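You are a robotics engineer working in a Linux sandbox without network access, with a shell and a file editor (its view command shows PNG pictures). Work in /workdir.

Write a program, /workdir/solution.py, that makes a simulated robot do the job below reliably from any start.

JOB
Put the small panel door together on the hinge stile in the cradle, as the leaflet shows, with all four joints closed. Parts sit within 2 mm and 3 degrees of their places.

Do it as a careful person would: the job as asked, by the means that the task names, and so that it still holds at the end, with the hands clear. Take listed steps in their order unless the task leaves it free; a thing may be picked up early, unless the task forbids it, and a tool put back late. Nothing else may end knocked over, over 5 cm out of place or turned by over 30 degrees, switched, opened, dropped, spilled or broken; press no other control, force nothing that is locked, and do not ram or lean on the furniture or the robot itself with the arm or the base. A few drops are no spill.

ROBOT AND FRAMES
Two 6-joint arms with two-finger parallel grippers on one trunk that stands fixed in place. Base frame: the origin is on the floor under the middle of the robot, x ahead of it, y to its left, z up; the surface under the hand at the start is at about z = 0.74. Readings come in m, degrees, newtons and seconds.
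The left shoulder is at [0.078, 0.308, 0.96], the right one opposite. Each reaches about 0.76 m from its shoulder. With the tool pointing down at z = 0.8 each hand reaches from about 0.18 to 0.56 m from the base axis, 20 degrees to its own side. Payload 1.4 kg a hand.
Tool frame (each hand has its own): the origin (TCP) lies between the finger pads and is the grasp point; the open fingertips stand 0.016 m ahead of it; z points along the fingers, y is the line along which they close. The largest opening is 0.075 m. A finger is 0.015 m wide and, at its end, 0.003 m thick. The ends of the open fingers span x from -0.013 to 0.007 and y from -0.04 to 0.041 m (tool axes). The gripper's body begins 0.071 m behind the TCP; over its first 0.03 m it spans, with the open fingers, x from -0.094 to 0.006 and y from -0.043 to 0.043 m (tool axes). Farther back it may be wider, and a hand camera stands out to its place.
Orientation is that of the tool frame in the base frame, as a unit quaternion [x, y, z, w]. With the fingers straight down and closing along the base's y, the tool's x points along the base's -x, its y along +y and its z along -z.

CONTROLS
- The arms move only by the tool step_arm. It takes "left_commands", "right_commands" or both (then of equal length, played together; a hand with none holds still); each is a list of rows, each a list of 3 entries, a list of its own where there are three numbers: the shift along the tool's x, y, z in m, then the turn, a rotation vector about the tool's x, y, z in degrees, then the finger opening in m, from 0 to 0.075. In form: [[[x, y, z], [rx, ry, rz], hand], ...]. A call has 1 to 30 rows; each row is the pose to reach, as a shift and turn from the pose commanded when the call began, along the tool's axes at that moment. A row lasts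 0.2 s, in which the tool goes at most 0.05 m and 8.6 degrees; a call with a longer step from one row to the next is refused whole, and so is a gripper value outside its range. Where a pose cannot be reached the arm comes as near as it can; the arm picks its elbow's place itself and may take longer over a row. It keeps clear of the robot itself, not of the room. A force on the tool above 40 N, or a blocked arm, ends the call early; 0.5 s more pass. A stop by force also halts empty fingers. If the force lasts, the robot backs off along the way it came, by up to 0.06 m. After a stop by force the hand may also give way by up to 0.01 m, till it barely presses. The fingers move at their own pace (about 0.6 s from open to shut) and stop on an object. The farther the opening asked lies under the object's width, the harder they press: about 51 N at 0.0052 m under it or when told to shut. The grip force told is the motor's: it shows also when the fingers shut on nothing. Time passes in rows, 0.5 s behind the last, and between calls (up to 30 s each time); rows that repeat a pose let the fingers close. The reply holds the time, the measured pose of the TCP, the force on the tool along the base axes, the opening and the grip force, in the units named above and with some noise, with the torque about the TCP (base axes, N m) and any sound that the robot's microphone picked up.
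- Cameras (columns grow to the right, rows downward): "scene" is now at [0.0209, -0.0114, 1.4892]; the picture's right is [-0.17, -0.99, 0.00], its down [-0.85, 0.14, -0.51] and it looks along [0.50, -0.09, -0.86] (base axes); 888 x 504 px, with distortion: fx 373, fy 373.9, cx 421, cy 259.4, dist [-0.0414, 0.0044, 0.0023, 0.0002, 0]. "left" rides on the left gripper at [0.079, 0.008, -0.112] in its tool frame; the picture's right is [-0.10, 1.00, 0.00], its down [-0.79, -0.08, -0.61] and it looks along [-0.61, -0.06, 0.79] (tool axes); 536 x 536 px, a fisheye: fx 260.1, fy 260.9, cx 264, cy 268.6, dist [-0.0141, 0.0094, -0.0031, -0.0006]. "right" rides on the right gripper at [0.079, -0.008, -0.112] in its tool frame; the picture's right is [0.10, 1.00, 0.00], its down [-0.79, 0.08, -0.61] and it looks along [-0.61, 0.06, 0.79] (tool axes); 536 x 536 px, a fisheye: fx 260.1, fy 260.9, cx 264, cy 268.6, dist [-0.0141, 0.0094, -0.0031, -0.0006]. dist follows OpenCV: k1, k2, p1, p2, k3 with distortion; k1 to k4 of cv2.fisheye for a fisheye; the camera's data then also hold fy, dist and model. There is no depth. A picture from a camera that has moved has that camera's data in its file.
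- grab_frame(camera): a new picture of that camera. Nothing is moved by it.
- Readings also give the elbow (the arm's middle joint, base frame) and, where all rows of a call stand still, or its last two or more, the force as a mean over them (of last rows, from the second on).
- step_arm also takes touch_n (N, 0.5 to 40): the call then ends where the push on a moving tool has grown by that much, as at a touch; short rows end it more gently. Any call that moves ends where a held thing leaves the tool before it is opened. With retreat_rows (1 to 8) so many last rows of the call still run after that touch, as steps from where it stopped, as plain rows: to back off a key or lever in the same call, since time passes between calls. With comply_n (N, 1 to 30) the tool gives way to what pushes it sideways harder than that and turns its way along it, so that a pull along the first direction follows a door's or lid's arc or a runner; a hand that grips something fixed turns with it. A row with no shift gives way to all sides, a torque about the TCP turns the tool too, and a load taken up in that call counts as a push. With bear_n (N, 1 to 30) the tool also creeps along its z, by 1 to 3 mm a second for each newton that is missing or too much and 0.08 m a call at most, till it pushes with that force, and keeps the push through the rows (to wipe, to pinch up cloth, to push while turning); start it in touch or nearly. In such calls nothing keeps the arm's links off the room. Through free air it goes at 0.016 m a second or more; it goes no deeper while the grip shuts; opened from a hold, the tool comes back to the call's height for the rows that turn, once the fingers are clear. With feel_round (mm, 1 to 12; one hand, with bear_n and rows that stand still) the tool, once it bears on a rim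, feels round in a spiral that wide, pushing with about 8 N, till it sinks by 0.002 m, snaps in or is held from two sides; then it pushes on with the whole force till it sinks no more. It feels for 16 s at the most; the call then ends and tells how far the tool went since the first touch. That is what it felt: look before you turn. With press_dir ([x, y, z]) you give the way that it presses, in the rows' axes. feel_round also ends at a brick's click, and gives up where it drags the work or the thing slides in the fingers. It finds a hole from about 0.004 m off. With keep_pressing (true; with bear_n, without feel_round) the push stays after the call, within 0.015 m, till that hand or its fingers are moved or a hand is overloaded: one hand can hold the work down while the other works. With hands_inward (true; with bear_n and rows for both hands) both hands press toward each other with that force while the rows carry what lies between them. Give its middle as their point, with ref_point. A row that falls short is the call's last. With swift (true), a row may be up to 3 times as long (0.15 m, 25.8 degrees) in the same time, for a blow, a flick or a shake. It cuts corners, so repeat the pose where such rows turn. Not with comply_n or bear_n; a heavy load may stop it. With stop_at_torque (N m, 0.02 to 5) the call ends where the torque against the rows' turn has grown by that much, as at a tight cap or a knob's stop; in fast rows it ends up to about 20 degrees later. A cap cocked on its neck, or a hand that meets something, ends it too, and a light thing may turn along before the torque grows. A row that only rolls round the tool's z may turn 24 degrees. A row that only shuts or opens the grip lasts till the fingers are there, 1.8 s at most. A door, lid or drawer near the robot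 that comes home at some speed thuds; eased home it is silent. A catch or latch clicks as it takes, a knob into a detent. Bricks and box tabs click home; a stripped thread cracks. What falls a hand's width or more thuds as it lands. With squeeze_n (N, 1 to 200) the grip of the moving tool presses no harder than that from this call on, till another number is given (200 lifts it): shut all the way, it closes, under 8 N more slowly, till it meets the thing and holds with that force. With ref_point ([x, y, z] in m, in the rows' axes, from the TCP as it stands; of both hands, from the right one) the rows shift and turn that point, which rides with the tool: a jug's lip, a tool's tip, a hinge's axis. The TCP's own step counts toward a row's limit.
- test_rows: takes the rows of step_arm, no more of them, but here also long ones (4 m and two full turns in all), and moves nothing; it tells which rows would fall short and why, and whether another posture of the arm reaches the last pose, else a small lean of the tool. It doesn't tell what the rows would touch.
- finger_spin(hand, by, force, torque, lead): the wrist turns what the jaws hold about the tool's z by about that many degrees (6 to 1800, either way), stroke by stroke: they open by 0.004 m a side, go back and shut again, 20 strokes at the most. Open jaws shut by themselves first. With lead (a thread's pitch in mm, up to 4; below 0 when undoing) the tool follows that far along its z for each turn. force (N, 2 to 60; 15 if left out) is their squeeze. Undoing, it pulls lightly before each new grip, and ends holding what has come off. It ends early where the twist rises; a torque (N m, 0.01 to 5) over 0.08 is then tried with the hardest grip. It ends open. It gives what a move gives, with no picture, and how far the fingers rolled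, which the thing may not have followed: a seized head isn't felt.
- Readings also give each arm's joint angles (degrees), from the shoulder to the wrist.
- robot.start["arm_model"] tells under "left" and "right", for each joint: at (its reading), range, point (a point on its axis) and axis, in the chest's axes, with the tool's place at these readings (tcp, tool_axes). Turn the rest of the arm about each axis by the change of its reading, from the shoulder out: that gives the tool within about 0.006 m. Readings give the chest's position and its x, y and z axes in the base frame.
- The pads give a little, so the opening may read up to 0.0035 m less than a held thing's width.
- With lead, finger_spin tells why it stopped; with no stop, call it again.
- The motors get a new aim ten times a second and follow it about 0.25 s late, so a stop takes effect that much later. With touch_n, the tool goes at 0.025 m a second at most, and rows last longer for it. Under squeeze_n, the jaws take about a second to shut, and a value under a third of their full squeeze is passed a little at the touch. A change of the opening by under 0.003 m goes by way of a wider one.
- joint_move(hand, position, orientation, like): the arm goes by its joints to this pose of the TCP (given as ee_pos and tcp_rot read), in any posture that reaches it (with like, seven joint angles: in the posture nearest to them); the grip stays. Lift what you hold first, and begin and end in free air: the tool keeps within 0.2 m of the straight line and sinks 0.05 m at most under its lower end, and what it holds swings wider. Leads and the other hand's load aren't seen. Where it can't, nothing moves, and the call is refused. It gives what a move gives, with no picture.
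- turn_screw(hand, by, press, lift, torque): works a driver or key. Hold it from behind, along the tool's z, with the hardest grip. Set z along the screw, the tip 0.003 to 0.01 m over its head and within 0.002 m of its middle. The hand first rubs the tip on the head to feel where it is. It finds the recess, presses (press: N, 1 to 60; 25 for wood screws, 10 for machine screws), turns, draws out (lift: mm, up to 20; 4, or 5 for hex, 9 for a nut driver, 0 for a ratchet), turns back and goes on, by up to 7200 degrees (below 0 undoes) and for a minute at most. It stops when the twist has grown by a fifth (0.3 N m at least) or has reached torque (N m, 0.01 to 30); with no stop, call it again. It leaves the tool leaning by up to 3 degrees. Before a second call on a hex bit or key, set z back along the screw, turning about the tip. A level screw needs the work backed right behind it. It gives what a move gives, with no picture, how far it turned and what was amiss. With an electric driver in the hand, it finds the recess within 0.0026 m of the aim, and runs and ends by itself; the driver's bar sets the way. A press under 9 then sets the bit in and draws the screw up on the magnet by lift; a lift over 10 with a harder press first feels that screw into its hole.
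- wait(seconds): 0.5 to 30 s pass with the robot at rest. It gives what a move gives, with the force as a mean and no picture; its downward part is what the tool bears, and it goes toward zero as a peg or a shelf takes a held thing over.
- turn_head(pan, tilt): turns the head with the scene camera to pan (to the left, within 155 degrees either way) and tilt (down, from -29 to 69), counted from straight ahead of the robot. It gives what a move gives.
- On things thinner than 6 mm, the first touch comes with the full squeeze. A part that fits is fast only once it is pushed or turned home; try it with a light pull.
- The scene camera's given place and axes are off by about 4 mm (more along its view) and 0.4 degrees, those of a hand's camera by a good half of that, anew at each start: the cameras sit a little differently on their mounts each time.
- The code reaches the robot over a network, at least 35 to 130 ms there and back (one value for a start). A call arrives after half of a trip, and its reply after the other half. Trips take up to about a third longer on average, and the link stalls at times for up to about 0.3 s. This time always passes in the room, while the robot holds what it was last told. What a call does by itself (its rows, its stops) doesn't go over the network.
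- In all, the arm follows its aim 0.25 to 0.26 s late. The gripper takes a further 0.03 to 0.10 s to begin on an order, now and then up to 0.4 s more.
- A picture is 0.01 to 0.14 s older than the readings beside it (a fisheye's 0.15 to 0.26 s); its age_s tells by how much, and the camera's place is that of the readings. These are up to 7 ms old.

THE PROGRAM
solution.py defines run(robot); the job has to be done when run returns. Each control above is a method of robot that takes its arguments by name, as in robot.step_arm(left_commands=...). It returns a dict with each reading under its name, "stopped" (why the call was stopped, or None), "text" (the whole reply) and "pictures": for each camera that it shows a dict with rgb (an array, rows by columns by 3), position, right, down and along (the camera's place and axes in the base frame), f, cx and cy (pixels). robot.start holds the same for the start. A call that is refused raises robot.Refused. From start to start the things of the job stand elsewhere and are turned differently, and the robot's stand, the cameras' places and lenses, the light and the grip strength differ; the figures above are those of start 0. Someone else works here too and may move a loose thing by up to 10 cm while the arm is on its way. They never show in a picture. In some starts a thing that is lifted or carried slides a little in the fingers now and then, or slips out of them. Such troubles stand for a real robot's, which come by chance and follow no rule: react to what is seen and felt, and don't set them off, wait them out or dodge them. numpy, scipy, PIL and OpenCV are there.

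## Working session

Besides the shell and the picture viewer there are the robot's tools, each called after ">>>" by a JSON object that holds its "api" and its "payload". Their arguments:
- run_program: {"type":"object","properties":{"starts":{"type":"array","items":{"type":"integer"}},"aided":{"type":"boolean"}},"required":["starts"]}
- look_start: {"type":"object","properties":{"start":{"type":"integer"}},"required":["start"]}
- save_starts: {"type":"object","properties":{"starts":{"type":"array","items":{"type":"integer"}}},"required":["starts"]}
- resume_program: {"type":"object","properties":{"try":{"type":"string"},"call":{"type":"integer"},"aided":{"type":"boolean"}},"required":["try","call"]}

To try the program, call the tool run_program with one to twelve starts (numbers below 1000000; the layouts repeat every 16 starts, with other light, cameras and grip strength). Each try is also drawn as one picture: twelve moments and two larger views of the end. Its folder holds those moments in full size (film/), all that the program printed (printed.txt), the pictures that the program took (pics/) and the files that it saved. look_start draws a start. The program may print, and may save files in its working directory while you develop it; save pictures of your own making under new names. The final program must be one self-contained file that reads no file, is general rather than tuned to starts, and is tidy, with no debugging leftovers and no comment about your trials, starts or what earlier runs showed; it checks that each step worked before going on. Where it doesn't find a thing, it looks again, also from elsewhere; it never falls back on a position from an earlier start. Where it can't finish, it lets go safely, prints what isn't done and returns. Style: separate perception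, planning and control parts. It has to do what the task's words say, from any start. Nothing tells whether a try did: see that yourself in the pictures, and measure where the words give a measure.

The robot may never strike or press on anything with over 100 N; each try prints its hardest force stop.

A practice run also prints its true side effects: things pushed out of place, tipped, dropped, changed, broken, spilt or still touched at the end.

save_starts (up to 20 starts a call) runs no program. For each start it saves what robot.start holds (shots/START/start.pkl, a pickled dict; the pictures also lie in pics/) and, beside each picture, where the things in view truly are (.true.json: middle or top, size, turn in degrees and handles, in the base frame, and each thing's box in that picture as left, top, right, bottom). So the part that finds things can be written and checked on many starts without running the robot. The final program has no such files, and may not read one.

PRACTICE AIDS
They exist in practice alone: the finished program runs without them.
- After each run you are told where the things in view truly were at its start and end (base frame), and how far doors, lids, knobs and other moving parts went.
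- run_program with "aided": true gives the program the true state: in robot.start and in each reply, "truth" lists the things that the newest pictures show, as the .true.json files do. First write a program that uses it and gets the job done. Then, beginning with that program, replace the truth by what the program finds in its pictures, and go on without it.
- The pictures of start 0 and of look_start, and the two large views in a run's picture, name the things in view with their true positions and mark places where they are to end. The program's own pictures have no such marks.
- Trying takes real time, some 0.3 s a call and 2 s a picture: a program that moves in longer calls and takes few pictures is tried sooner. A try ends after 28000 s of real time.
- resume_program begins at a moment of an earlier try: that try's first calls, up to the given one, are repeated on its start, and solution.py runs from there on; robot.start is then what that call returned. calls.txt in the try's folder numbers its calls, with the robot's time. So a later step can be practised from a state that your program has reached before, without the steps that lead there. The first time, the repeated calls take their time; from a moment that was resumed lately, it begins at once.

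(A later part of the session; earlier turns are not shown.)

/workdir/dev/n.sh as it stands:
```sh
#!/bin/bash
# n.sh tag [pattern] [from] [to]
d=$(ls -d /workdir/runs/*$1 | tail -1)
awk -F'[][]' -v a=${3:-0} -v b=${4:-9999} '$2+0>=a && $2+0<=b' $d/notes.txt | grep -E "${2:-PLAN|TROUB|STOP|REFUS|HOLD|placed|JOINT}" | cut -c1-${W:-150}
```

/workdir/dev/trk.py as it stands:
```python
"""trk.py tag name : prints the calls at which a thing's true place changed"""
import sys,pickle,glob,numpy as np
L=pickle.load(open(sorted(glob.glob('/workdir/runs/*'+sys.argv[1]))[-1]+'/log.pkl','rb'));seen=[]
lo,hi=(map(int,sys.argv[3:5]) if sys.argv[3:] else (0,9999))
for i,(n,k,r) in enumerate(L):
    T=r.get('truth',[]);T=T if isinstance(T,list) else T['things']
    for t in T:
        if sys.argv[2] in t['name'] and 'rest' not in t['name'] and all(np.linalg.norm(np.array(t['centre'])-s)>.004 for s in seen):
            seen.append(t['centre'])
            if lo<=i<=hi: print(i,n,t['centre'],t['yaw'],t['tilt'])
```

```bash
cd /workdir/dev; cat p7z_steps.py
```

```text
# ======================================================================================================
# Planning: how to hold a part and bring it to its place
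# ======================================================================================================

Grip = collections.namedtuple('Grip', 'T width opening askew', defaults=[None])
Approach = collections.namedtuple('Approach', 'poses widths rise merit')
Plan = collections.namedtuple('Plan', 'merit steps')
NO_PLAN = Plan(-np.inf, [])
RISE = 0.032


class Grips:
    """All ways to hold a shape by two opposite faces: the tool's pose in the shape's frame, the width and the firmness."""

    PAD = np.array([(x, 0, z) for x in (-6, 0, 5) for z in (14, 10, 6, 2, -2, -6)]) * MM
    TIP = np.array([(-8, 0, 16), (7, 0, 16)]) * MM

    def __init__(self, shape):
        half, e, columns = shape.blocks[0, 1], np.eye(3), []
        centres, radii = hand_balls(OPEN)
        solid = centres[:, 2] < -0.07
        for axis in np.flatnonzero(half < 0.03):
            a, b = (axis + 1) % 3, (axis + 2) % 3
            ticks = [np.linspace(-1, 1, 5 if half[k] < 0.03 else 7 if half[k] < 0.06 else 13) * (half[k] - min(8 * MM, 0.4 * half[k])) for k in (a, b)]
            spots = np.array([pose(None, u * e[a] + v * e[b]) for u, v in itertools.product(*ticks)])
            turns = np.array([frame((0, 0, 0), np.cos(turn) * e[a] + np.sin(turn) * e[b], flip * e[axis])
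                              for turn, flip in itertools.product(np.arange(0, 360, 7.5) * DEG, (1, -1))])
            stack = backed((spots[:, None] @ turns).reshape(-1, 4, 4), 8 * MM)
            covered = (np.abs(place(stack, self.PAD)) < half).all(-1).mean(1)
            room = (Body('part', shape, np.eye(4)).distance(place(stack, centres[solid])) - radii[solid]).min(1)
            keep = (covered > 0.45) & (room > 9 * MM)
            kinds = axis * len(turns) + np.tile(np.arange(len(turns)), len(spots))
            firmness = covered - 1 - 4 * np.linalg.norm(stack[:, :3, 3], axis=1)
            shallow = (np.abs(place(stack, self.TIP)) < half - 2.5 * MM).all((1, 2))
            columns.append([v[keep] for v in (stack, np.full(len(stack), 2 * half[axis]), firmness, kinds, shallow)])
        self.poses, self.widths, self.firmness, self.kinds, self.shallow = map(np.concatenate, zip(*columns))

    def including(self, grip):
        """A copy with one more grip at its end."""
        more = copy.copy(self)
        for name, value in dict(poses=grip.T, widths=grip.width, firmness=0, kinds=-1, shallow=False).items():
            setattr(more, name, np.concatenate([getattr(self, name), [value]]))
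        return more

    def shortlist(self, merit, reaches=1):
        """The best usable grip for each direction of the hand and each of so many reaches along the part."""
        order = np.argsort(-merit)[:np.isfinite(merit).sum()]
        kinds = 3 * self.kinds + (reaches > 1) * np.sign(np.round(self.poses[:, :3, 3].sum(1) / 0.12))
        return order[np.unique(kinds[order], return_index=True)[1]]


def backed(poses, distance):
    """Tool poses drawn back along their own z."""
    return poses @ pose(None, -distance * UP)


def raised(poses, height):
    return pose(None, height * UP) @ poses


def touching(spot, y, roll, tilt):
    """The tool's pose with its fingertips on a level face at the spot, tilted about y and rolled by so many degrees."""
    T = backed(frame(spot, -UP, y) @ pose(rot(EY * tilt * DEG) @ rot(UP * roll * DEG)), 0.016)
    return raised(T, spot[2] - apply(T, np.array(list(itertools.product((-8, 7), (-3, 3), (16,)))) * MM)[:, 2].min())


def pressing(calibrations, bench, bodies, spot):
    """The side and the tool pose with which the spot is best pressed from above."""
    options = []
    for side, calibration in calibrations.items():
        across = np.cross(UP, spot - [0.06, 0.3 * SIDES[side], 0])
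        tools = np.array([touching(spot, across, roll, tilt) for roll in (0, -45, 45) for tilt in range(0, -71, -7)])
        _, room, gap = Space(calibration, bench, bodies, 0).rate(np.concatenate([raised(tools, 0.008), raised(tools, 0.03)]))
        room, gap = room.reshape(2, -1).min(0), gap.reshape(2, -1).min(0)
        merit = np.where((room > 2) & (gap > 3 * MM), np.minimum(room, 10) / 40 - tools[:, 2, 2], -np.inf)
        options.append((merit.max(), side, tools[merit.argmax()]))
    merit, side, T = max(options, key=lambda option: option[0])
    if not np.isfinite(merit):
        raise Trouble('no hand reaches the spot to press on')
    return side, T


def over_bench(bench, tools):
    """Whether the fingertips are off the bench and the camera looks over it, for each of a stack of tool poses."""
    camera, tips = place(tools, np.array([CAMERA_BALLS[-1, :3], 0.015 * UP])).swapaxes(0, 1)
    return (camera[:, 2] > TABLE_Z + 0.018) & (bench.distance(tips) > 0)


def ease(calibration, bench, bodies, tools, widths, rise=RISE):
    """How easily an arm takes or leaves a part with the tool at each of the poses: merit, at best 0, and finger opening."""
    shape = tools.shape[:-2]
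    tools, widths = tools.reshape(-1, 4, 4), np.broadcast_to(widths, shape).ravel()
    merit, opening = np.full(len(tools), -np.inf), np.zeros(len(tools))
    index = np.flatnonzero(over_bench(bench, tools))
    index = index[calibration.room(raised(tools[index], rise)) > 1]
    tools = tools[index]
    q = calibration.joints(np.stack([tools, raised(tools, rise), backed(tools, 0.02), backed(tools, 0.04)], 1))
    room = calibration.slack(q).min(1)
    for width in np.unique(widths):
        rows = np.flatnonzero((room > 1) & (widths[index] == width))
        shut = Space(calibration, bench, bodies, width).clearance(q[rows, 0])
        rows, shut = rows[shut > 2 * MM], shut[shut > 2 * MM]
        for spare in (14 * MM, 9 * MM, 5.5 * MM):
            gap = np.minimum(shut, Space(calibration, bench, bodies, width + 2 * spare).clearance(q[rows].reshape(-1, 6)).reshape(-1, 4).min(1))
            value = np.sqrt(np.minimum(room[rows] / 12, 1)) + 2 * np.sqrt(np.clip(np.minimum(gap, spare) / (11 * MM), 0, 1)) - 3
            better = (gap > 2 * MM) & (value > merit[index[rows]])
            merit[index[rows[better]]], opening[index[rows[better]]] = value[better], width + 2 * spare
            rows, shut = rows[gap < np.minimum(shut, 9 * MM)], shut[gap < np.minimum(shut, 9 * MM)]
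    return merit.reshape(shape), opening.reshape(shape)


def in_sight(tools, mount, points):
    """For each of a stack of tool poses, the share of the points that its camera sees past the fingers."""
    cameras = tools @ mount
    local = directions((points - cameras[:, None, :3, 3]) @ cameras[:, :3, :3])
    return ((local[..., 2] > np.cos(54 * DEG)) & (local[..., 1] < -0.12 + 0.6 * np.maximum(np.abs(local[..., 0]) - 0.2, 0))).mean(1)


class Seat:
    """Where a part is to be set down: its pose, the two feet that lead the way, and their heights in mm on the way down.

    short lists the heights at which it may be let go; below the height guided, it cannot fall out any more.
    """

    def __init__(self, home, axes, feet, heights, flips=(), short=(0,), snug=True):
        self.home, self.axes, self.feet, self.heights = home, axes[:3, :3], apply(axes, feet), np.array(heights) * MM
        self.goals = [home] + [home @ pose(rot(axis * np.pi)) for axis in flips]
        self.short, self.snug, self.top, self.entered = short, snug, self.heights.max(), False
        self.guided = 1.3 * max(short) + 9 * MM

    @classmethod
    def in_door(cls, shape, cradle, end=0):
        home = cradle @ HOMES[shape][end > 0]
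        if shape is RAIL:
            return cls(home, cradle, [(end * 0.1175, 0, -0.022)] * 2, [(28, 28), (17, 17), (9, 9), (0, 0)], [EX])
        if shape is PANEL:
            return cls(home, cradle, [(-0.1, 0, -0.007), (0.1, 0, -0.007)],
                       [(145, 145), (131, 131), (122, 126), (112, 120), (108, 110), (60, 60), (13, 13), (0, 0)], [EX, EY, UP], (0, 0.012, 0.025, 0.04, 0.055))
        return cls(home, cradle, [(-0.1175, 0, 0.11), (0.1175, 0, 0.11)], [(29, 29), (26, 31), (17, 25), (17, 17), (9, 9), (0, 0)], [UP])

    @classmethod
    def at_rest(cls, shape, T):
        """On the bench, or in a slot of the panel rest if the part is above the bench there."""
        floor = (shape.corners @ T[2, :3]).min()
        if T[2, 3] + floor < TABLE_Z + 2 * MM:
            return cls(T, pose(None, T[:3, 3]), [floor * UP] * 2, [(20, 20), (0, 0)], snug=False)
        depth = 22 if shape is PANEL else 12
        return cls(T, T, [(-0.06, 0, floor), (0.06, 0, floor)], [(depth + 7, depth + 7), (depth - 5, depth + 2), (depth - 6, depth - 6), (0, 0)])

    def rest_of_way(self, T):
        """This seat for a part at T that is on its way in already."""
        rest, now = copy.copy(self), self.offsets(T)[:, 2]
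        rest.heights = np.vstack([now, self.heights[(self.heights < now - 2 * MM).all(1) | ~self.heights.any(1)]])
        rest.goals, rest.top, rest.entered = [self.nearest(T)], now.max(), True
        rest.short = [short for short in self.short if short < max(now.min() - 0.01, MM)]
        return rest

    def nearest(self, T):
        return min(self.goals, key=lambda goal: apart(goal, T)[1])

    def offsets(self, T):
        """Where each foot of a part at T is from its place, along the seat's axes."""
        return (apply(T @ inv(self.nearest(T)), self.feet) - self.feet) @ self.axes

    def pose(self, goal, offsets):
        """The part's pose at which its feet have these offsets."""
        moves, span = np.asarray(offsets) @ self.axes.T, self.feet[1] - self.feet[0]
        turn = np.cross(span, moves[1] - moves[0]) / max(span @ span, 1e-6)
        return shifted(turned(goal, turn, self.feet.mean(0)), moves.mean(0))

    def holds(self, T, height=3.5 * MM):
        """Whether a part at T is in this seat and no higher than that."""
        offsets = self.offsets(T)
        return apart(self.nearest(T), T)[1] < 8 * DEG and np.abs(offsets[:, :2]).max() < 6 * MM and offsets[:, 2].max() < height


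class Planner:
    """Chooses arm, grip and steps in between that bring one part from where it is to one of the fittings."""

    GRIPS = {shape: Grips(shape) for shape in (RAIL, PANEL, STILE)}
    DETOUR, SCOOPS = 0.8, np.array([17, 30, 42]) * DEG

    def __init__(self, calibrations, bench, bodies, part, seats, holder=None, mishaps=()):
        """holder is the side and the grip, if the part is in a hand already; mishaps are sides and tool poses that failed."""
        self.calibrations, self.bench, self.bodies, self.part = calibrations, bench, bodies, part
        self.holder, self.mishaps = holder, mishaps
        self.grips = self.GRIPS[part.shape] if holder is None else self.GRIPS[part.shape].including(holder[1])
        self.flat = part.shape is PANEL and abs(part.T[2, 1]) > 0.7 and holder is None
        self.rise = 0 if any(seat.entered for seat in seats) else RISE
        self.approaches = [Approach(self.grips.poses, self.grips.widths, 0, np.zeros(len(self.grips.poses)))]
        self.approaches += [self._scoop(angle) for angle in self.SCOOPS if self.flat]
        self.fits = {side: self._fits(side, seats) for side in calibrations}

    def _scoop(self, angle):
        """No hand gets level with a lying panel, so the fingers come tipped down by an angle; the panel swings into line on lifting."""
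        tips = np.array([turned(np.eye(4), way * angle * EX, 4 * MM * UP) for way in (-1, 1)])
        poses = self.grips.poses @ tips[1 * (self.grips.poses[:, :3, 1] @ self.part.T[2, :3] > 0)]
        width = (24 * np.tan(angle) + 6 / np.cos(angle)) * MM
        centres, radii = hand_balls(width + 11 * MM)
        clear = (self.part.at(np.eye(4)).distance(place(poses, centres)) - radii).min(1) > MM
        depth = (self.part.shape.bounds[1] - np.abs(poses[:, :3, 3]))[:, ::2].min(1)
        merit = -1.5 * angle ** 2 - 40 * np.maximum(0.012 - depth, 0)
        return Approach(poses, np.full(len(poses), width), 0.2 * np.sin(angle) - 0.02, np.where(clear, merit, -np.inf))

    def _ease(self, side, T, chosen=slice(None), rise=RISE, approach=None):
        """Merit and opening for the chosen grips, with the part at T or at each of a stack of poses."""
        poses, widths, extra, merit = approach or self.approaches[0]
        tools = T[..., None, :, :] @ poses[chosen]
        easy, opening = ease(self.calibrations[side], self.bench, self.bodies, tools, widths[chosen], rise + extra)
        return easy + merit[chosen] - self.distrust(side, tools), opening

    def _taking(self, side, T, chosen=slice(None)):
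        """For each approach, the merits and openings for taking the part with the chosen grips."""
        return np.stack([self._ease(side, T, chosen, self.rise, approach) for approach in self.approaches], 1)

    def distrust(self, side, tools):
        """A penalty for each of a stack of tool poses, which grows with the mishaps at poses like it."""
        count = sum((np.linalg.norm(tools[..., :3, 3] - T[:3, 3], axis=-1) < 0.045)
                    & ((tools[..., :3, :3] * T[:3, :3]).sum((-1, -2)) > 1 + 2 * np.cos(20 * DEG))
                    for failed, T in self.mishaps if failed == side)
        return 0.35 * count ** 2

    def _takes(self, side):
        if self.holder is None:
            return self._taking(side, self.part.T)[0].max(0)
        merit = np.full(len(self.grips.poses), -np.inf)
        merit[-1] = 0 if side == self.holder[0] else -np.inf
        return merit

    def _fits(self, side, seats):
        """For each grip, the merit of fitting the part with it and the step that does so."""
        calibration, merits, steps = self.calibrations[side], [], []
        if not seats:
            return np.full(len(self.grips.poses), -np.inf), []
        for seat in seats:
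            for goal, short in itertools.product(seat.goals, seat.short):
                merit, opening = self._ease(side, raised(goal, short), rise=seat.top + 4 * MM - short)
                seen = in_sight(goal @ self.grips.poses, calibration.mount, np.linspace(*seat.feet, 3) + 0.01 * UP)
                merits.append(merit + 0.7 * (seen - 1) + self.grips.firmness - 25 * short)
                steps.append((seat, goal, short, opening))
        return np.max(merits, 0), [('fit', side, *steps[k][:3], steps[k][3][i]) for i, k in enumerate(np.argmax(merits, 0))]

    def _grip(self, i, opening):
        return Grip(self.grips.poses[i], self.grips.widths[i], opening)

    def _take(self, side, i):
        merits, openings = self._taking(side, self.part.T, [i])[..., 0]
        k = merits.argmax()
        grip = self._grip(i, openings[k])._replace(askew=self.approaches[k].poses[i] if k else None)
        return 'take', side, grip, self.rise + self.approaches[k].rise

    def _onward(self, places):
        """For each of a stack of resting poses, the merit of taking the part from there straight to its place."""
        best = np.full(len(places), -np.inf)
        for side, (merit, _) in self.fits.items():
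< truncated lines 256-306 >
...irmness)
            if len(chosen) and len(places):
                lay, release = self._ease(side, places, chosen)
                total = (merit + self.grips.firmness)[chosen] + lay + onward[:, None] - self.DETOUR
                k, j = np.unravel_index(total.argmax(), total.shape)
                if total[k, j] > best.merit:
                    best = Plan(total[k, j], [self._take(side, chosen[j]),
                                              ('fit', side, Seat.at_rest(self.part.shape, places[k]), places[k], 0, release[k, j])])
        return best

    def _hand_over(self, takes, giver, taker):
        """Passes the part through the air to the other hand, which fits it."""
        grips, merit, count = self.grips, takes[giver], 1200
        first, second = grips.shortlist(merit + grips.firmness, 2), grips.shortlist(self.fits[taker][0], 2)
        if not len(first) or not len(second):
            return NO_PLAN
        centres, radii = hand_balls(0.05)
        room = np.array([gaps(place(grips.poses[second], centres), radii, apply(grips.poses[i], centres), radii) for i in first])
        pairs = np.where(room > 22 * MM, 30 * np.minimum(room - 0.04, 0), -np.inf) + (merit + grips.firmness)[first, None] + self.fits[taker][0][second]
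        rows, columns = np.unravel_index(np.argsort(-pairs, axis=None)[:min(np.isfinite(pairs).sum(), 300)], pairs.shape)
        if not len(rows):
            return NO_PLAN
        picks = RANDOM.integers(len(rows), size=20 * count)
        first, second, merits = first[rows[picks]], second[columns[picks]], pairs[rows[picks], columns[picks]] - self.DETOUR
        places = np.tile(np.eye(4), (len(picks), 1, 1))
        places[:, :3, :3] = Rotation.random(len(picks), random_state=RANDOM).as_matrix()
        places[:, :3, 3] = RANDOM.uniform([0.06, -0.12, 0.9], [0.17, 0.12, 1.1], (len(picks), 3)) + self.bench.overhang(0 * UP) * EX
        both = [(self.calibrations[side], places @ grips.poses[chosen], grips.widths[chosen]) for side, chosen in ((giver, first), (taker, second))]
        usable = np.flatnonzero(np.min([c.room(tools) for c, tools, _ in both], 0) > 8)[:count]
        usable = usable[self.room(places[usable]) > 0.04]
        merits = merits[usable] + sum(ease(c, self.bench, self.bodies, tools[usable], widths[usable], 0.01)[0] for c, tools, widths in both)
        for k, total in sorted(zip(usable, merits), key=lambda item: -item[1])[:60]:
            (centres, radii), (other, other_radii) = (Space(c, None, [], 0.05).balls(c.joints(tools[k:k + 1])) for c, tools, _ in both)
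            if gaps(centres, radii, other[0], other_radii)[0] > 22 * MM:
                i, j = first[k], second[k]
                return Plan(total, [self._take(giver, i), ('hand_over', giver, places[k], self._grip(j, grips.widths[j] + 0.028)),
                                    self.fits[taker][1][j]])
        return NO_PLAN

    def put_down(self, rise):
        """Any way to leave the part somewhere; if it is not in a hand yet, it is first lifted by so much."""
        self.rise = rise
        takes = {side: self._takes(side) for side in self.calibrations}
        plans = [self._relay(takes, -20)]
        if not plans[0].steps:
            seats = [Seat.at_rest(self.part.shape, T) for T in self._resting_places()[-12:]]
            self.fits = {side: self._fits(side, seats) for side in self.calibrations}
            plans += [self._hand_over(takes, *sides) for sides in itertools.permutations(self.calibrations)]
        return max(plans, key=lambda plan: plan.merit).steps[self.holder is not None:]

    def plan(self):
        takes = {side: self._takes(side) for side in self.calibrations}
        plans = [self._direct(takes)]
        if self.rise and plans[0].merit < -2:
            plans.append(self._relay(takes, -5))
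        if self.rise and max(plan.merit for plan in plans) < -3:
            plans += [self._hand_over(takes, *sides) for sides in itertools.permutations(self.calibrations)]
        best = max(plans, key=lambda plan: plan.merit)
        if self.holder is None and self.rise and (max(merit.max() for merit in takes.values()) < -0.8 or not best.steps):
            methods = [Slider, Tugger] if self.part.shape is RAIL and abs(self.part.T[2, 1]) > 0.99 else [Slider]
            for method, brushing in itertools.product(methods, (0, 8 * MM, 18 * MM)):
                best = method(self, brushing).improve(best)
                if best.steps:
                    break
        return Plan(best.merit, best.steps[self.holder is not None:])


class Slider:
    """Plans how to slide a lying part under the fingertips to where it can be taken, on a grid of shifts and turns."""

    ACTION, WIDTHS = 'drag', (0.055, 0)
    STEP, COST = np.array([0.015, 0.015, 15 * DEG]), np.array([2.5, 2.5, 0.25])
    TILTS = (0, -20, -32, -39, -43)  # Tilted farther, the fingers touch with their smooth backs instead of their pads.

    def __init__(self, planner, brushing):
        """brushing is how far the part may have to give way to things that it passes; with it, its very ends may be touched too."""
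        self.planner, self.part, self.brushing = planner, planner.part, brushing
        self.ends = [end * (self.part.shape.bounds[1].max() - 6 * MM) for end in (-1, 1) if brushing]
        self.size = np.array([37, 57, 15] if self.part.shape is RAIL else [61, 121, 1])  # The longer parts don't turn under two fingertips.
        self.moves = (np.indices(self.size).reshape(3, -1).T - self.size // 2) * self.STEP
        self.places, self.here = self._moved(self.moves), len(self.moves) // 2
        self.least_room = np.clip(planner.room(self.part.T[None], brushing)[0] - MM, -5 * MM, 0 if brushing else 6 * MM)

    def _moved(self, moves):
        return spun(np.tile(self.part.T, (len(moves), 1, 1)), moves[:, 2], moves * [1, 1, 0])

    def _space(self, side, width):
        return Space(self.planner.calibrations[side], self.planner.bench, self.planner.bodies, width)

    def _top(self, offset):
        """The point of the part's upper face at a level offset from its middle."""
        column = self.part.T[:3, 3] + offset + np.outer(np.arange(0.06, -0.06, -0.5 * MM), UP)
        return column[np.argmax(self.part.distance(column) < 0)]

    def _clear(self):
        """For each place, whether the part lies free and safe on the bench there."""
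        clear = self.planner.bench.inside(self.places[:, :3, 3]) > (0.008 if self.part.shape is PANEL else 0.045)
        clear[clear] = self.planner.room(self.places[clear], self.brushing) > self.least_room
        return clear

    def _passable(self):
        """For each place, whether it is clear and a fingertip can get at the part there."""
        cells, half, top = np.flatnonzero(self._clear()), self.part.shape.blocks[0, 1], self._top(0 * UP)[2]
        passable = np.zeros(len(self.places), bool)
        for along, tilt, side in itertools.product([0, 0.6 * half.max(), -0.6 * half.max()] + self.ends, (-43, -30, -10), SIDES):
            cells = cells[~passable[cells]]
            spots = place(self.places[cells], along * np.eye(3)[[half.argmax()]])[:, 0] * [1, 1, 0]
            headings = np.arctan2(spots[:, 1] - 0.3 * SIDES[side], spots[:, 0] - 0.06)
            tools = spun(np.tile(np.eye(4), (len(cells), 1, 1)), headings, spots) @ touching((top + 2 * MM) * UP, EY, 0, tilt)
            _, room, gap = self._space(side, 0).rate(tools)
            passable[cells] = (room > 1) & (gap > 5 * MM)
        return passable

    def _spread(self, values, passable):
        """For each place, the best of the values less the cost of sliding to where it holds."""
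        costs = np.linalg.norm(np.moveaxis(np.indices((3, 3, 3)) - 1, 0, -1) * self.STEP * self.COST, axis=-1)
        values = np.maximum(values, -99).reshape(self.size)
        for _ in range(self.size.max() + 15):
            values = np.where(passable.reshape(self.size), ndimage.grey_dilation(values, structure=-costs, mode='nearest'), -99)
        return values.ravel()

    def _values(self):
        """For each place, the merit of having the part there: to take it, or to slide it on."""
        passable = self._passable()
        passable[self.here] = True
        cost = -self._spread(np.where(np.arange(len(passable)) == self.here, 0.0, -99), passable)
        cells = np.flatnonzero(cost < 50)
        if self.part.shape is PANEL:
            cells = cells[self.planner.bench.overhang(self.places[cells, :3, 3]) > -0.04]
        cells = cells[np.argsort(RANDOM.exponential(size=len(cells)) * np.exp(4 * cost[cells]))[:400]]
        worth = np.full(len(passable), -np.inf)
        worth[[*cells, self.here]] = self.planner.worth(self.places[[*cells, self.here]])
        return worth, self._spread(worth, passable)

    def _fingertips(self, side, width):
        """Tool poses, in the part's frame, that put the tips of the open or shut fingers on its top, and how far off its middle."""
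        T, half = self.part.T, self.part.shape.blocks[0, 1]
        axis, outward = unit(T[:3, half.argmax()] * [1, 1, 0]), unit((T[:3, 3] - [0.06, 0.3 * SIDES[side], 0]) * [1, 1, 0])
        across = np.cross(axis, UP) * np.sign(np.cross(axis, UP) @ outward + 1e-9)
        breadth, length = np.abs(across @ T[:3, :3]) @ half, 0.8 * half.max() - 0.47 * width
        spots = [along * length * axis - near * max(breadth - 0.014, 0) * across for along in (0, -1, 1) for near in (0, 0.7, 1.15)]
        spots += [end * axis for end in self.ends if not width]
        skews = (0,) if breadth < 0.02 else (0, -20, 20) if breadth < 0.04 else range(-75, 76, 30)
        turns = ([(np.cross(UP, across), skew, roll) for skew in skews for roll in (0, 180)] if width else
                 [(np.cross(UP, outward), 0, roll) for roll in (0, -45, 45, -75, 75, -105, 105)])
        choices = [(spot, turn, tilt) for spot, turn, tilt in itertools.product(map(self._top, spots), turns, self.TILTS)
                   if abs(turn[2]) in (0, 45, 180) or tilt >= -20]
        tools = np.array([touching(spot, rot(UP * skew * DEG) @ y, roll, tilt) for spot, (y, skew, roll), tilt in choices])
        off_middle = np.array([np.linalg.norm((choice[0] - T[:3, 3])[:2]) for choice in choices]) / half.max()
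        return self._usable(side, width, tools, off_middle)

    def _usable(self, side, width, tools, drawbacks):
        """Those of the tool poses that the arm can come down to, in the part's frame, with their drawbacks."""
        _, room, gap = self._space(side, width).rate(np.concatenate([tools, raised(tools, 0.02)]))
        usable = ((room > 1) & (gap > 5 * MM)).reshape(2, -1).all(0)
        return inv(self.part.T) @ tools[usable], drawbacks[usable]

    def _drag(self, side, width, values):
        """The best single slide; the part can be turned only under two fingertips apart."""
        planner, (hands, drawbacks) = self.planner, self._fingertips(side, width)
        near = np.linalg.norm(self.moves[:, :2], axis=1) < (0.2 if width else 0.14)
        values = np.where(near & ((width > 0) | (self.moves[:, 2] == 0)), values, -np.inf)
        cells = np.argsort(-values)[:np.isfinite(values).sum()]
        reached = planner.calibrations[side].room(self.places[cells[:2500], None] @ hands).max(1, initial=0) > 1
        cells = cells[:2500][reached]
        if not len(cells):
            return NO_PLAN
        trails = np.stack([self._moved(s * self.moves[cells]) for s in np.linspace(0, 1, 9)], 1)
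        free = np.flatnonzero(planner.room(trails.reshape(-1, 4, 4), self.brushing).reshape(len(cells), -1).min(1) > self.least_room)[:250]
        cells, tools = cells[free], trails[free][:, None] @ hands[:, None]
        room = planner.calibrations[side].room(np.concatenate([tools, raised(tools[:, :, -1:], 0.02)], 2)).min(-1)
        supported = planner.bench.inside(tools[:, :, -1, :3, 3]) > 0.3 * width
        comfort = np.where((room > 1) & supported, np.sqrt(np.clip(room / 12, 0, 1)) - 1 - (0.5 if width else 1) * drawbacks, -np.inf)
        comfort -= 2.5 * planner.distrust(side, self.part.T @ hands)
        choice = np.argsort(-comfort - RANDOM.uniform(0, 0.3, comfort.shape), axis=1)[:, :8]
        tools, comfort = tools[np.arange(len(cells))[:, None], choice], np.take_along_axis(comfort, choice, 1)
        comfort[self._space(side, width).rate(tools.reshape(-1, 4, 4))[2].reshape(tools.shape[:3]).min(-1, initial=1) < 5 * MM] = -np.inf
        if not np.isfinite(comfort).any():
            return NO_PLAN
        total = values[cells, None] + 0.4 * comfort - planner.DETOUR * (1 if width else 1.3)
        k, j = np.unravel_index(total.argmax(), total.shape)
        return Plan(total[k, j], [(self.ACTION, side, tools[k, j], width)])

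    def improve(self, plan):
        """A slide, if that leads to something better than the plan."""
        if self.part.corners[:, 2].max() > TABLE_Z + 0.075:
            return plan
        worth, prospects = self._values()
        costs = np.linalg.norm(self.moves * self.COST, axis=1)
        values = np.maximum(worth - costs, prospects - self.planner.DETOUR - 0.3 * costs)
        if self.part.shape is RAIL and abs(self.part.T[2, 0]) > 0.8:
            values[costs < 0.15] = -np.inf  # On its edge, a rail only rocks under a short push.
        values[(prospects < prospects[self.here] + 0.03) | (prospects < -50)] = -np.inf
        drag = max((self._drag(side, width, values) for side in SIDES for width in self.WIDTHS), key=lambda option: option.merit)
        return drag if drag.merit > max(plan.merit, worth[self.here] if plan.steps else -np.inf) else plan


class Tugger(Slider):
    """Plans how to draw a rail that lies flat nearer by a tenon, which a low hand with one finger above the other reaches from farther off."""

    ACTION, WIDTHS = 'tug', (0.017,)
    SLOPE, BITES = 27 * DEG, (11 * MM, 8 * MM)

    def _passable(self):
        return self._clear()

    def _fingertips(self, side, width):
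        """Tool poses, in the part's frame, that put the lower fingertip on the bench under a tenon's corner, and their drawbacks."""
        T, tenon, tools, drawbacks = self.part.T, self.part.shape.blocks[1, 1], [], []
        for end, flank, skew, bite in itertools.product((-1, 1), (-1, 1), np.arange(0, 91, 7.5) * DEG, self.BITES):
            heading = unit(T[:3, :3] @ [-flank * np.cos(skew), 0, -end * np.sin(skew)] * [1, 1, 0])
            aside = unit(T[:3, :3] @ [flank * np.sin(skew), 0, -end * np.cos(skew)] * [1, 1, 0])
            spot = apply(T, tenon * [flank, 0, end]) + bite * heading + 6 * MM * np.cos(2 * skew) * aside
            upper = np.sign(np.cross(UP, heading) @ aside)
            tip = frame([*spot[:2], TABLE_Z], heading - np.tan(self.SLOPE) * UP, upper * UP)
            tools.append(tip @ pose(None, [0, upper * (width / 2 + 3 * MM), -0.016]))
            drawbacks.append(np.sin(2 * skew) + 300 * (self.BITES[0] - bite))
        return self._usable(side, width, np.array(tools), np.array(drawbacks))
```

```bash
cd /workdir/dev; python trk.py 044_start292 'rail 1' 0 330 | head -70; ls /workdir | head -30; ls -d /workdir/*/044_start292; ls /workdir/*/044_start292 | head -30
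```

```text
dev
pics
runs
shots
solution.py
start0
/workdir/runs/044_start292
calls.txt
faces.pkl
film
film.png
fit009_1.jpg
fit012_2.jpg
fit015_3.jpg
fit020_4.jpg
fit023_5.jpg
fit026_6.jpg
fit030_7.jpg
fit034_8.jpg
fit037_9.jpg
fit042_0.jpg
fit047_1.jpg
fit050_2.jpg
fit055_3.jpg
fit065_4.jpg
fit070_5.jpg
fit073_6.jpg
fit077_7.jpg
fit082_8.jpg
fit089_9.jpg
fit094_0.jpg
fit097_1.jpg
fit103_2.jpg
fit109_3.jpg
fit115_4.jpg
fit118_5.jpg
fit125_6.jpg
```

```bash
cd /workdir/dev; sed -n 250,312p p7z_steps.py; cat trk.py; W=200 ./n.sh 044_start292 '.' 250 345 | head -90
```

```text
        return 'take', side, grip, self.rise + self.approaches[k].rise

    def _onward(self, places):
        """For each of a stack of resting poses, the merit of taking the part from there straight to its place."""
        best = np.full(len(places), -np.inf)
        for side, (merit, _) in self.fits.items():
            chosen = self.grips.shortlist(np.where(self.grips.shallow, merit, -np.inf), 3)
            best = np.maximum(best, (self._ease(side, places, chosen)[0] + merit[chosen]).max(1, initial=-np.inf))
        return best

    def _resting_places(self):
        """Poses at which the part can be left: on the bench, or in its slot in the panel rest."""
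        shape, places = self.part.shape, []
        if shape is not PANEL:
            count = 2500
            stances = [stance(shape, roll, 90) for roll in (0, 180)] + ([stance(shape)] if shape is STILE else [stance(shape, roll, 90) for roll in (90, 270)])
            spots = RANDOM.uniform([0.28, -0.5, 0], [0.64, 0.55, 0], (count, 3))
            poses = spun(np.array(stances)[RANDOM.integers(len(stances), size=count)], RANDOM.uniform(0, 2 * np.pi, count), spots)
            inside = self.bench.inside(place(poses, shape.corners[0])).min(1)
            places += list(poses[np.minimum(self.room(poses), inside) > 0.025][:300])
        for rest in self.bodies:
            if rest.shape is PANEL_REST and shape is not RAIL:
                places += [rest.T @ pose(rot(UP * turn), SLOTS[shape] + along * EX) for turn in (0, np.pi) for along in (0, -0.03, 0.03)]
        return np.array(places).reshape(-1, 4, 4)

    def room(self, poses, trim=0):
        """The gap between the other things and the part, trimmed all round by so much, at each of the poses."""
        centres, radii = part_balls(self.part.shape)
        points = place(poses, centres - np.clip(centres, -trim, trim)).astype(np.float32)
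        return (np.min([body.distance(points) for body in self.bodies], 0) - radii).min(1)

    def worth(self, places):
        """How good each of a stack of poses, all in the part's present stance, is for going on from."""
        grips, tools = self.grips, self.part.T @ self.grips.poses
        if self.part.shape is PANEL:
            chosen = RANDOM.permutation(np.flatnonzero(np.isfinite(self.approaches[-1].merit) & grips.shallow))[:500]
        else:
            usable = (np.abs(tools[:, 2, 1]) < 0.5) & over_bench(self.bench, tools) & grips.shallow
            chosen = grips.shortlist(np.where(usable, grips.firmness, -np.inf), 3)
        taking = np.max([self._taking(side, places, chosen)[0].max((0, 2), initial=-np.inf) for side in self.calibrations], 0)
        return taking - 2 if self.flat else np.maximum(self._onward(places), taking - 2)

    def _direct(self, takes):
        best = NO_PLAN
        for side, merit in takes.items():
            total = merit + self.fits[side][0]
            i = total.argmax()
            if total[i] > best.merit:
                best = Plan(total[i], [self._take(side, i), self.fits[side][1][i]])
        return best

    def _relay(self, takes, dead_end):
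        """Puts the part down where it can be taken with a better grip; dead_end is the merit of a place where it can't."""
        places, best = self._resting_places(), NO_PLAN
        onward = np.maximum(self._onward(places), dead_end - 10 * np.linalg.norm(places[:, :2, 3] - [0.4, 0.2], axis=1))
        for side, merit in takes.items():
            chosen = self.grips.shortlist(merit + self.grips.firmness)
            if len(chosen) and len(places):
                lay, release = self._ease(side, places, chosen)
                total = (merit + self.grips.firmness)[chosen] + lay + onward[:, None] - self.DETOUR
                k, j = np.unravel_index(total.argmax(), total.shape)
                if total[k, j] > best.merit:
                    best = Plan(total[k, j], [self._take(side, chosen[j]),
"""trk.py tag name : prints the calls at which a thing's true place changed"""
import sys,pickle,glob,numpy as np
L=pickle.load(open(sorted(glob.glob('/workdir/runs/*'+sys.argv[1]))[-1]+'/log.pkl','rb'));seen=[]
lo,hi=(map(int,sys.argv[3:5]) if sys.argv[3:] else (0,9999))
for i,(n,k,r) in enumerate(L):
    T=r.get('truth',[]);T=T if isinstance(T,list) else T['things']
    for t in T:
        if sys.argv[2] in t['name'] and 'rest' not in t['name'] and all(np.linalg.norm(np.array(t['centre'])-s)>.004 for s in seen):
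            seen.append(t['centre'])
            if lo<=i<=hi: print(i,n,t['centre'],t['yaw'],t['tilt'])
[252] look ['r'] ['[-0.7  0.6  0.  -0.   0.4 -0.1]'] ce:0.56/278 pt:0.71/70 pl:0.41/67 r1:0.00/21
[252]   confirms rail 1 0.0 21 0.09
[252] TROUBLE the rail 1 is not where it was
[258] stock panel rest:1.00 panel:1.00 stile:1.00 rail rest:1.00 rail 2:1.00 rail 1:0.68
[258] discover rail 1 ([0.96, 0.67, 65.0, 1.7], array([ 645.9, -217. ,  749.5]), array([ 0., 10., -0.]))
[258] groove rail 2 4.1 true 1.0
[261] look ['l'] ['[-0.5 -0.4 -0.7  0.3  0.  -0. ]'] ce:0.56/229 pt:0.71/33 pl:0.55/93 se:0.61/24 r1:0.60/66
[261]   confirms rail 1 0.6 66 1.0
[265] look ['r'] ['[-0.5  1.5 -0.4 -0.  -0.3 -0. ]'] ce:0.66/273 pt:0.65/33 pl:0.46/53 r1:0.68/128
[265]   confirms rail 1 0.68 128 0.99
[265] groove rail 1 1.2 true 1.0
[265] PLAN rail 1 -3.9 drag r by [ -0. -60.  30.] tilt 32 w0.055
[269]   settle [-0.5 -0.7 12.3 -9.2 -0.  -0.2] 5.5mm 0.26 bias [ 0.4 -2.4 -0.8  0.7 -0.2 -0.7]
[270] look ['r'] ['[-0.2  1.3  0.2  0.  -0.3 -0.1]'] ce:0.66/405 pt:0.66/71 pl:0.41/67 r1:0.56/186
[270]   confirms rail 1 0.56 186 0.99
[276] look ['r'] ['[ 0.2  0.2  0.4 -0.1 -0.3 -0.4]'] ce:0.44/166 pt:0.45/102 pl:0.47/85 r1:0.62/189
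[276]   confirms rail 1 0.62 189 1.0
[276] CHECKPOINT done276
[278] stock panel rest:1.00 panel:1.00 stile:1.00 rail rest:1.00 rail 2:1.00 rail 1:1.00
[278] groove rail 2 4.1 true 1.0
[278] groove rail 1 3.9 true 1.0
[278] PLAN rail 1 -3.9 drag r by [-0. -0. 15.] tilt 39 w0.055
[282]   settle [-0.6 -2.4 -5.4  5.2  0.   0.4] 4.9mm 0.29 bias [-0.3  2.2  2.  -4.5 -0.6 -1.4]
[283] look ['r'] ['[-0.2  2.1 -0.1  0.  -0.3 -0. ]'] ce:0.52/113 pt:0.51/86 pl:0.47/60 r1:0.62/203
[283]   confirms rail 1 0.62 203 1.0
[289] look ['r'] ['[-0.1  1.2  0.4  0.1 -0.2  0. ]'] ce:0.44/93 pt:0.57/83 pl:0.47/83 r1:0.62/205
[289]   confirms rail 1 0.62 205 1.0
[289] CHECKPOINT done289
[292] stock panel rest:1.00 panel:1.00 stile:1.00 rail rest:1.00 rail 2:1.00 rail 1:1.00
[292] groove rail 2 4.1 true 1.0
[292] groove rail 1 6.0 true 1.0
[292] PLAN rail 1 -3.9 drag r by [ 0. -0. 15.] tilt 32 w0.055
[297] look ['r'] ['[-0.   0.7  0.   0.1 -0.5 -0. ]'] ce:0.61/107 pt:0.52/80 pl:0.51/70 r1:0.61/208
[297]   confirms rail 1 0.61 208 1.0
[303] look ['r'] ['[ 0.   0.8  0.2  0.1 -0.2 -0. ]'] ce:0.51/104 pt:0.47/91 pl:0.53/83 r1:0.60/203
[303]   confirms rail 1 0.6 203 1.0
[303] CHECKPOINT done303
[306] stock panel rest:1.00 panel:1.00 stile:1.00 rail rest:1.00 rail 2:1.00 rail 1:1.00
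[306] groove rail 2 4.1 true 1.0
[306] groove rail 1 6.0 true 1.0
[306] PLAN rail 1 -3.9 drag r by [ 0. -0. 15.] tilt 43 w0.055
[311] look ['r'] ['[-0.   0.9 -0.4  0.1 -0.2  0.1]'] ce:0.56/103 pt:0.52/87 pl:0.44/55 r1:0.61/202
[311]   confirms rail 1 0.61 202 1.0
[316] look ['r'] ['[-0.   2.   0.1  0.  -0.1  0. ]'] ce:0.40/92 pt:0.51/90 pl:0.46/75 r1:0.63/203
[316]   confirms rail 1 0.63 203 1.0
[316] CHECKPOINT done316
[318] stock panel rest:1.00 panel:1.00 stile:1.00 rail rest:1.00 rail 2:1.00 rail 1:1.00
[318] groove rail 2 4.1 true 1.0
[318] groove rail 1 6.0 true 1.0
[318] PLAN rail 1 -3.9 drag r by [ 0. -0. 15.] tilt 39 w0.055
[323] look ['r'] ['[ 0.1  1.9 -0.2  0.  -0.3  0.1]'] ce:0.57/99 pt:0.44/83 pl:0.48/64 r1:0.63/205
[323]   confirms rail 1 0.63 205 1.0
[329] look ['r'] ['[ 0.2  1.2  0.4  0.  -0.1 -0. ]'] ce:0.43/92 pt:0.49/129 pl:0.50/69 r1:0.61/195
[329]   confirms rail 1 0.61 195 1.0
[329] CHECKPOINT done329
[332] stock panel rest:1.00 panel:1.00 stile:1.00 rail rest:1.00 rail 2:1.00 rail 1:1.00
[332] groove rail 2 4.1 true 1.0
[332] groove rail 1 6.0 true 1.0
[332] PLAN rail 1 -3.9 drag r by [15. 30. 30.] tilt 39 w0.055
[335]   settle [ 0.5 -2.2 -1.6 -2.   1.4 -0.7] 4.1mm 0.59 bias [-0.1  0.4  0.8  0.1  0.3  0.2]
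[337] look ['r'] ['[ 0.2  0.7 -0.2 -0.1 -0.2 -0. ]'] ce:0.58/96 pt:0.45/84 pl:0.47/64 r1:0.64/205
[337]   confirms rail 1 0.64 205 1.0
[343] look ['r'] ['[ 0.1 -0.3  0.9 -0.1 -0.1 -0.2]'] ce:0.59/95 pt:0.61/47 pl:0.49/95 r1:0.63/212
[343]   confirms rail 1 0.63 212 1.0
[343] CHECKPOINT done343
[345] stock panel rest:1.00 panel:1.00 stile:1.00 rail rest:1.00 rail 2:1.00 rail 1:1.00
[345] groove rail 2 4.1 true 1.0
[345] groove rail 1 6.0 true 1.0
[345] PLAN rail 1 -4.2 drag r by [-15.  30. -30.] tilt 39 w0.055
```

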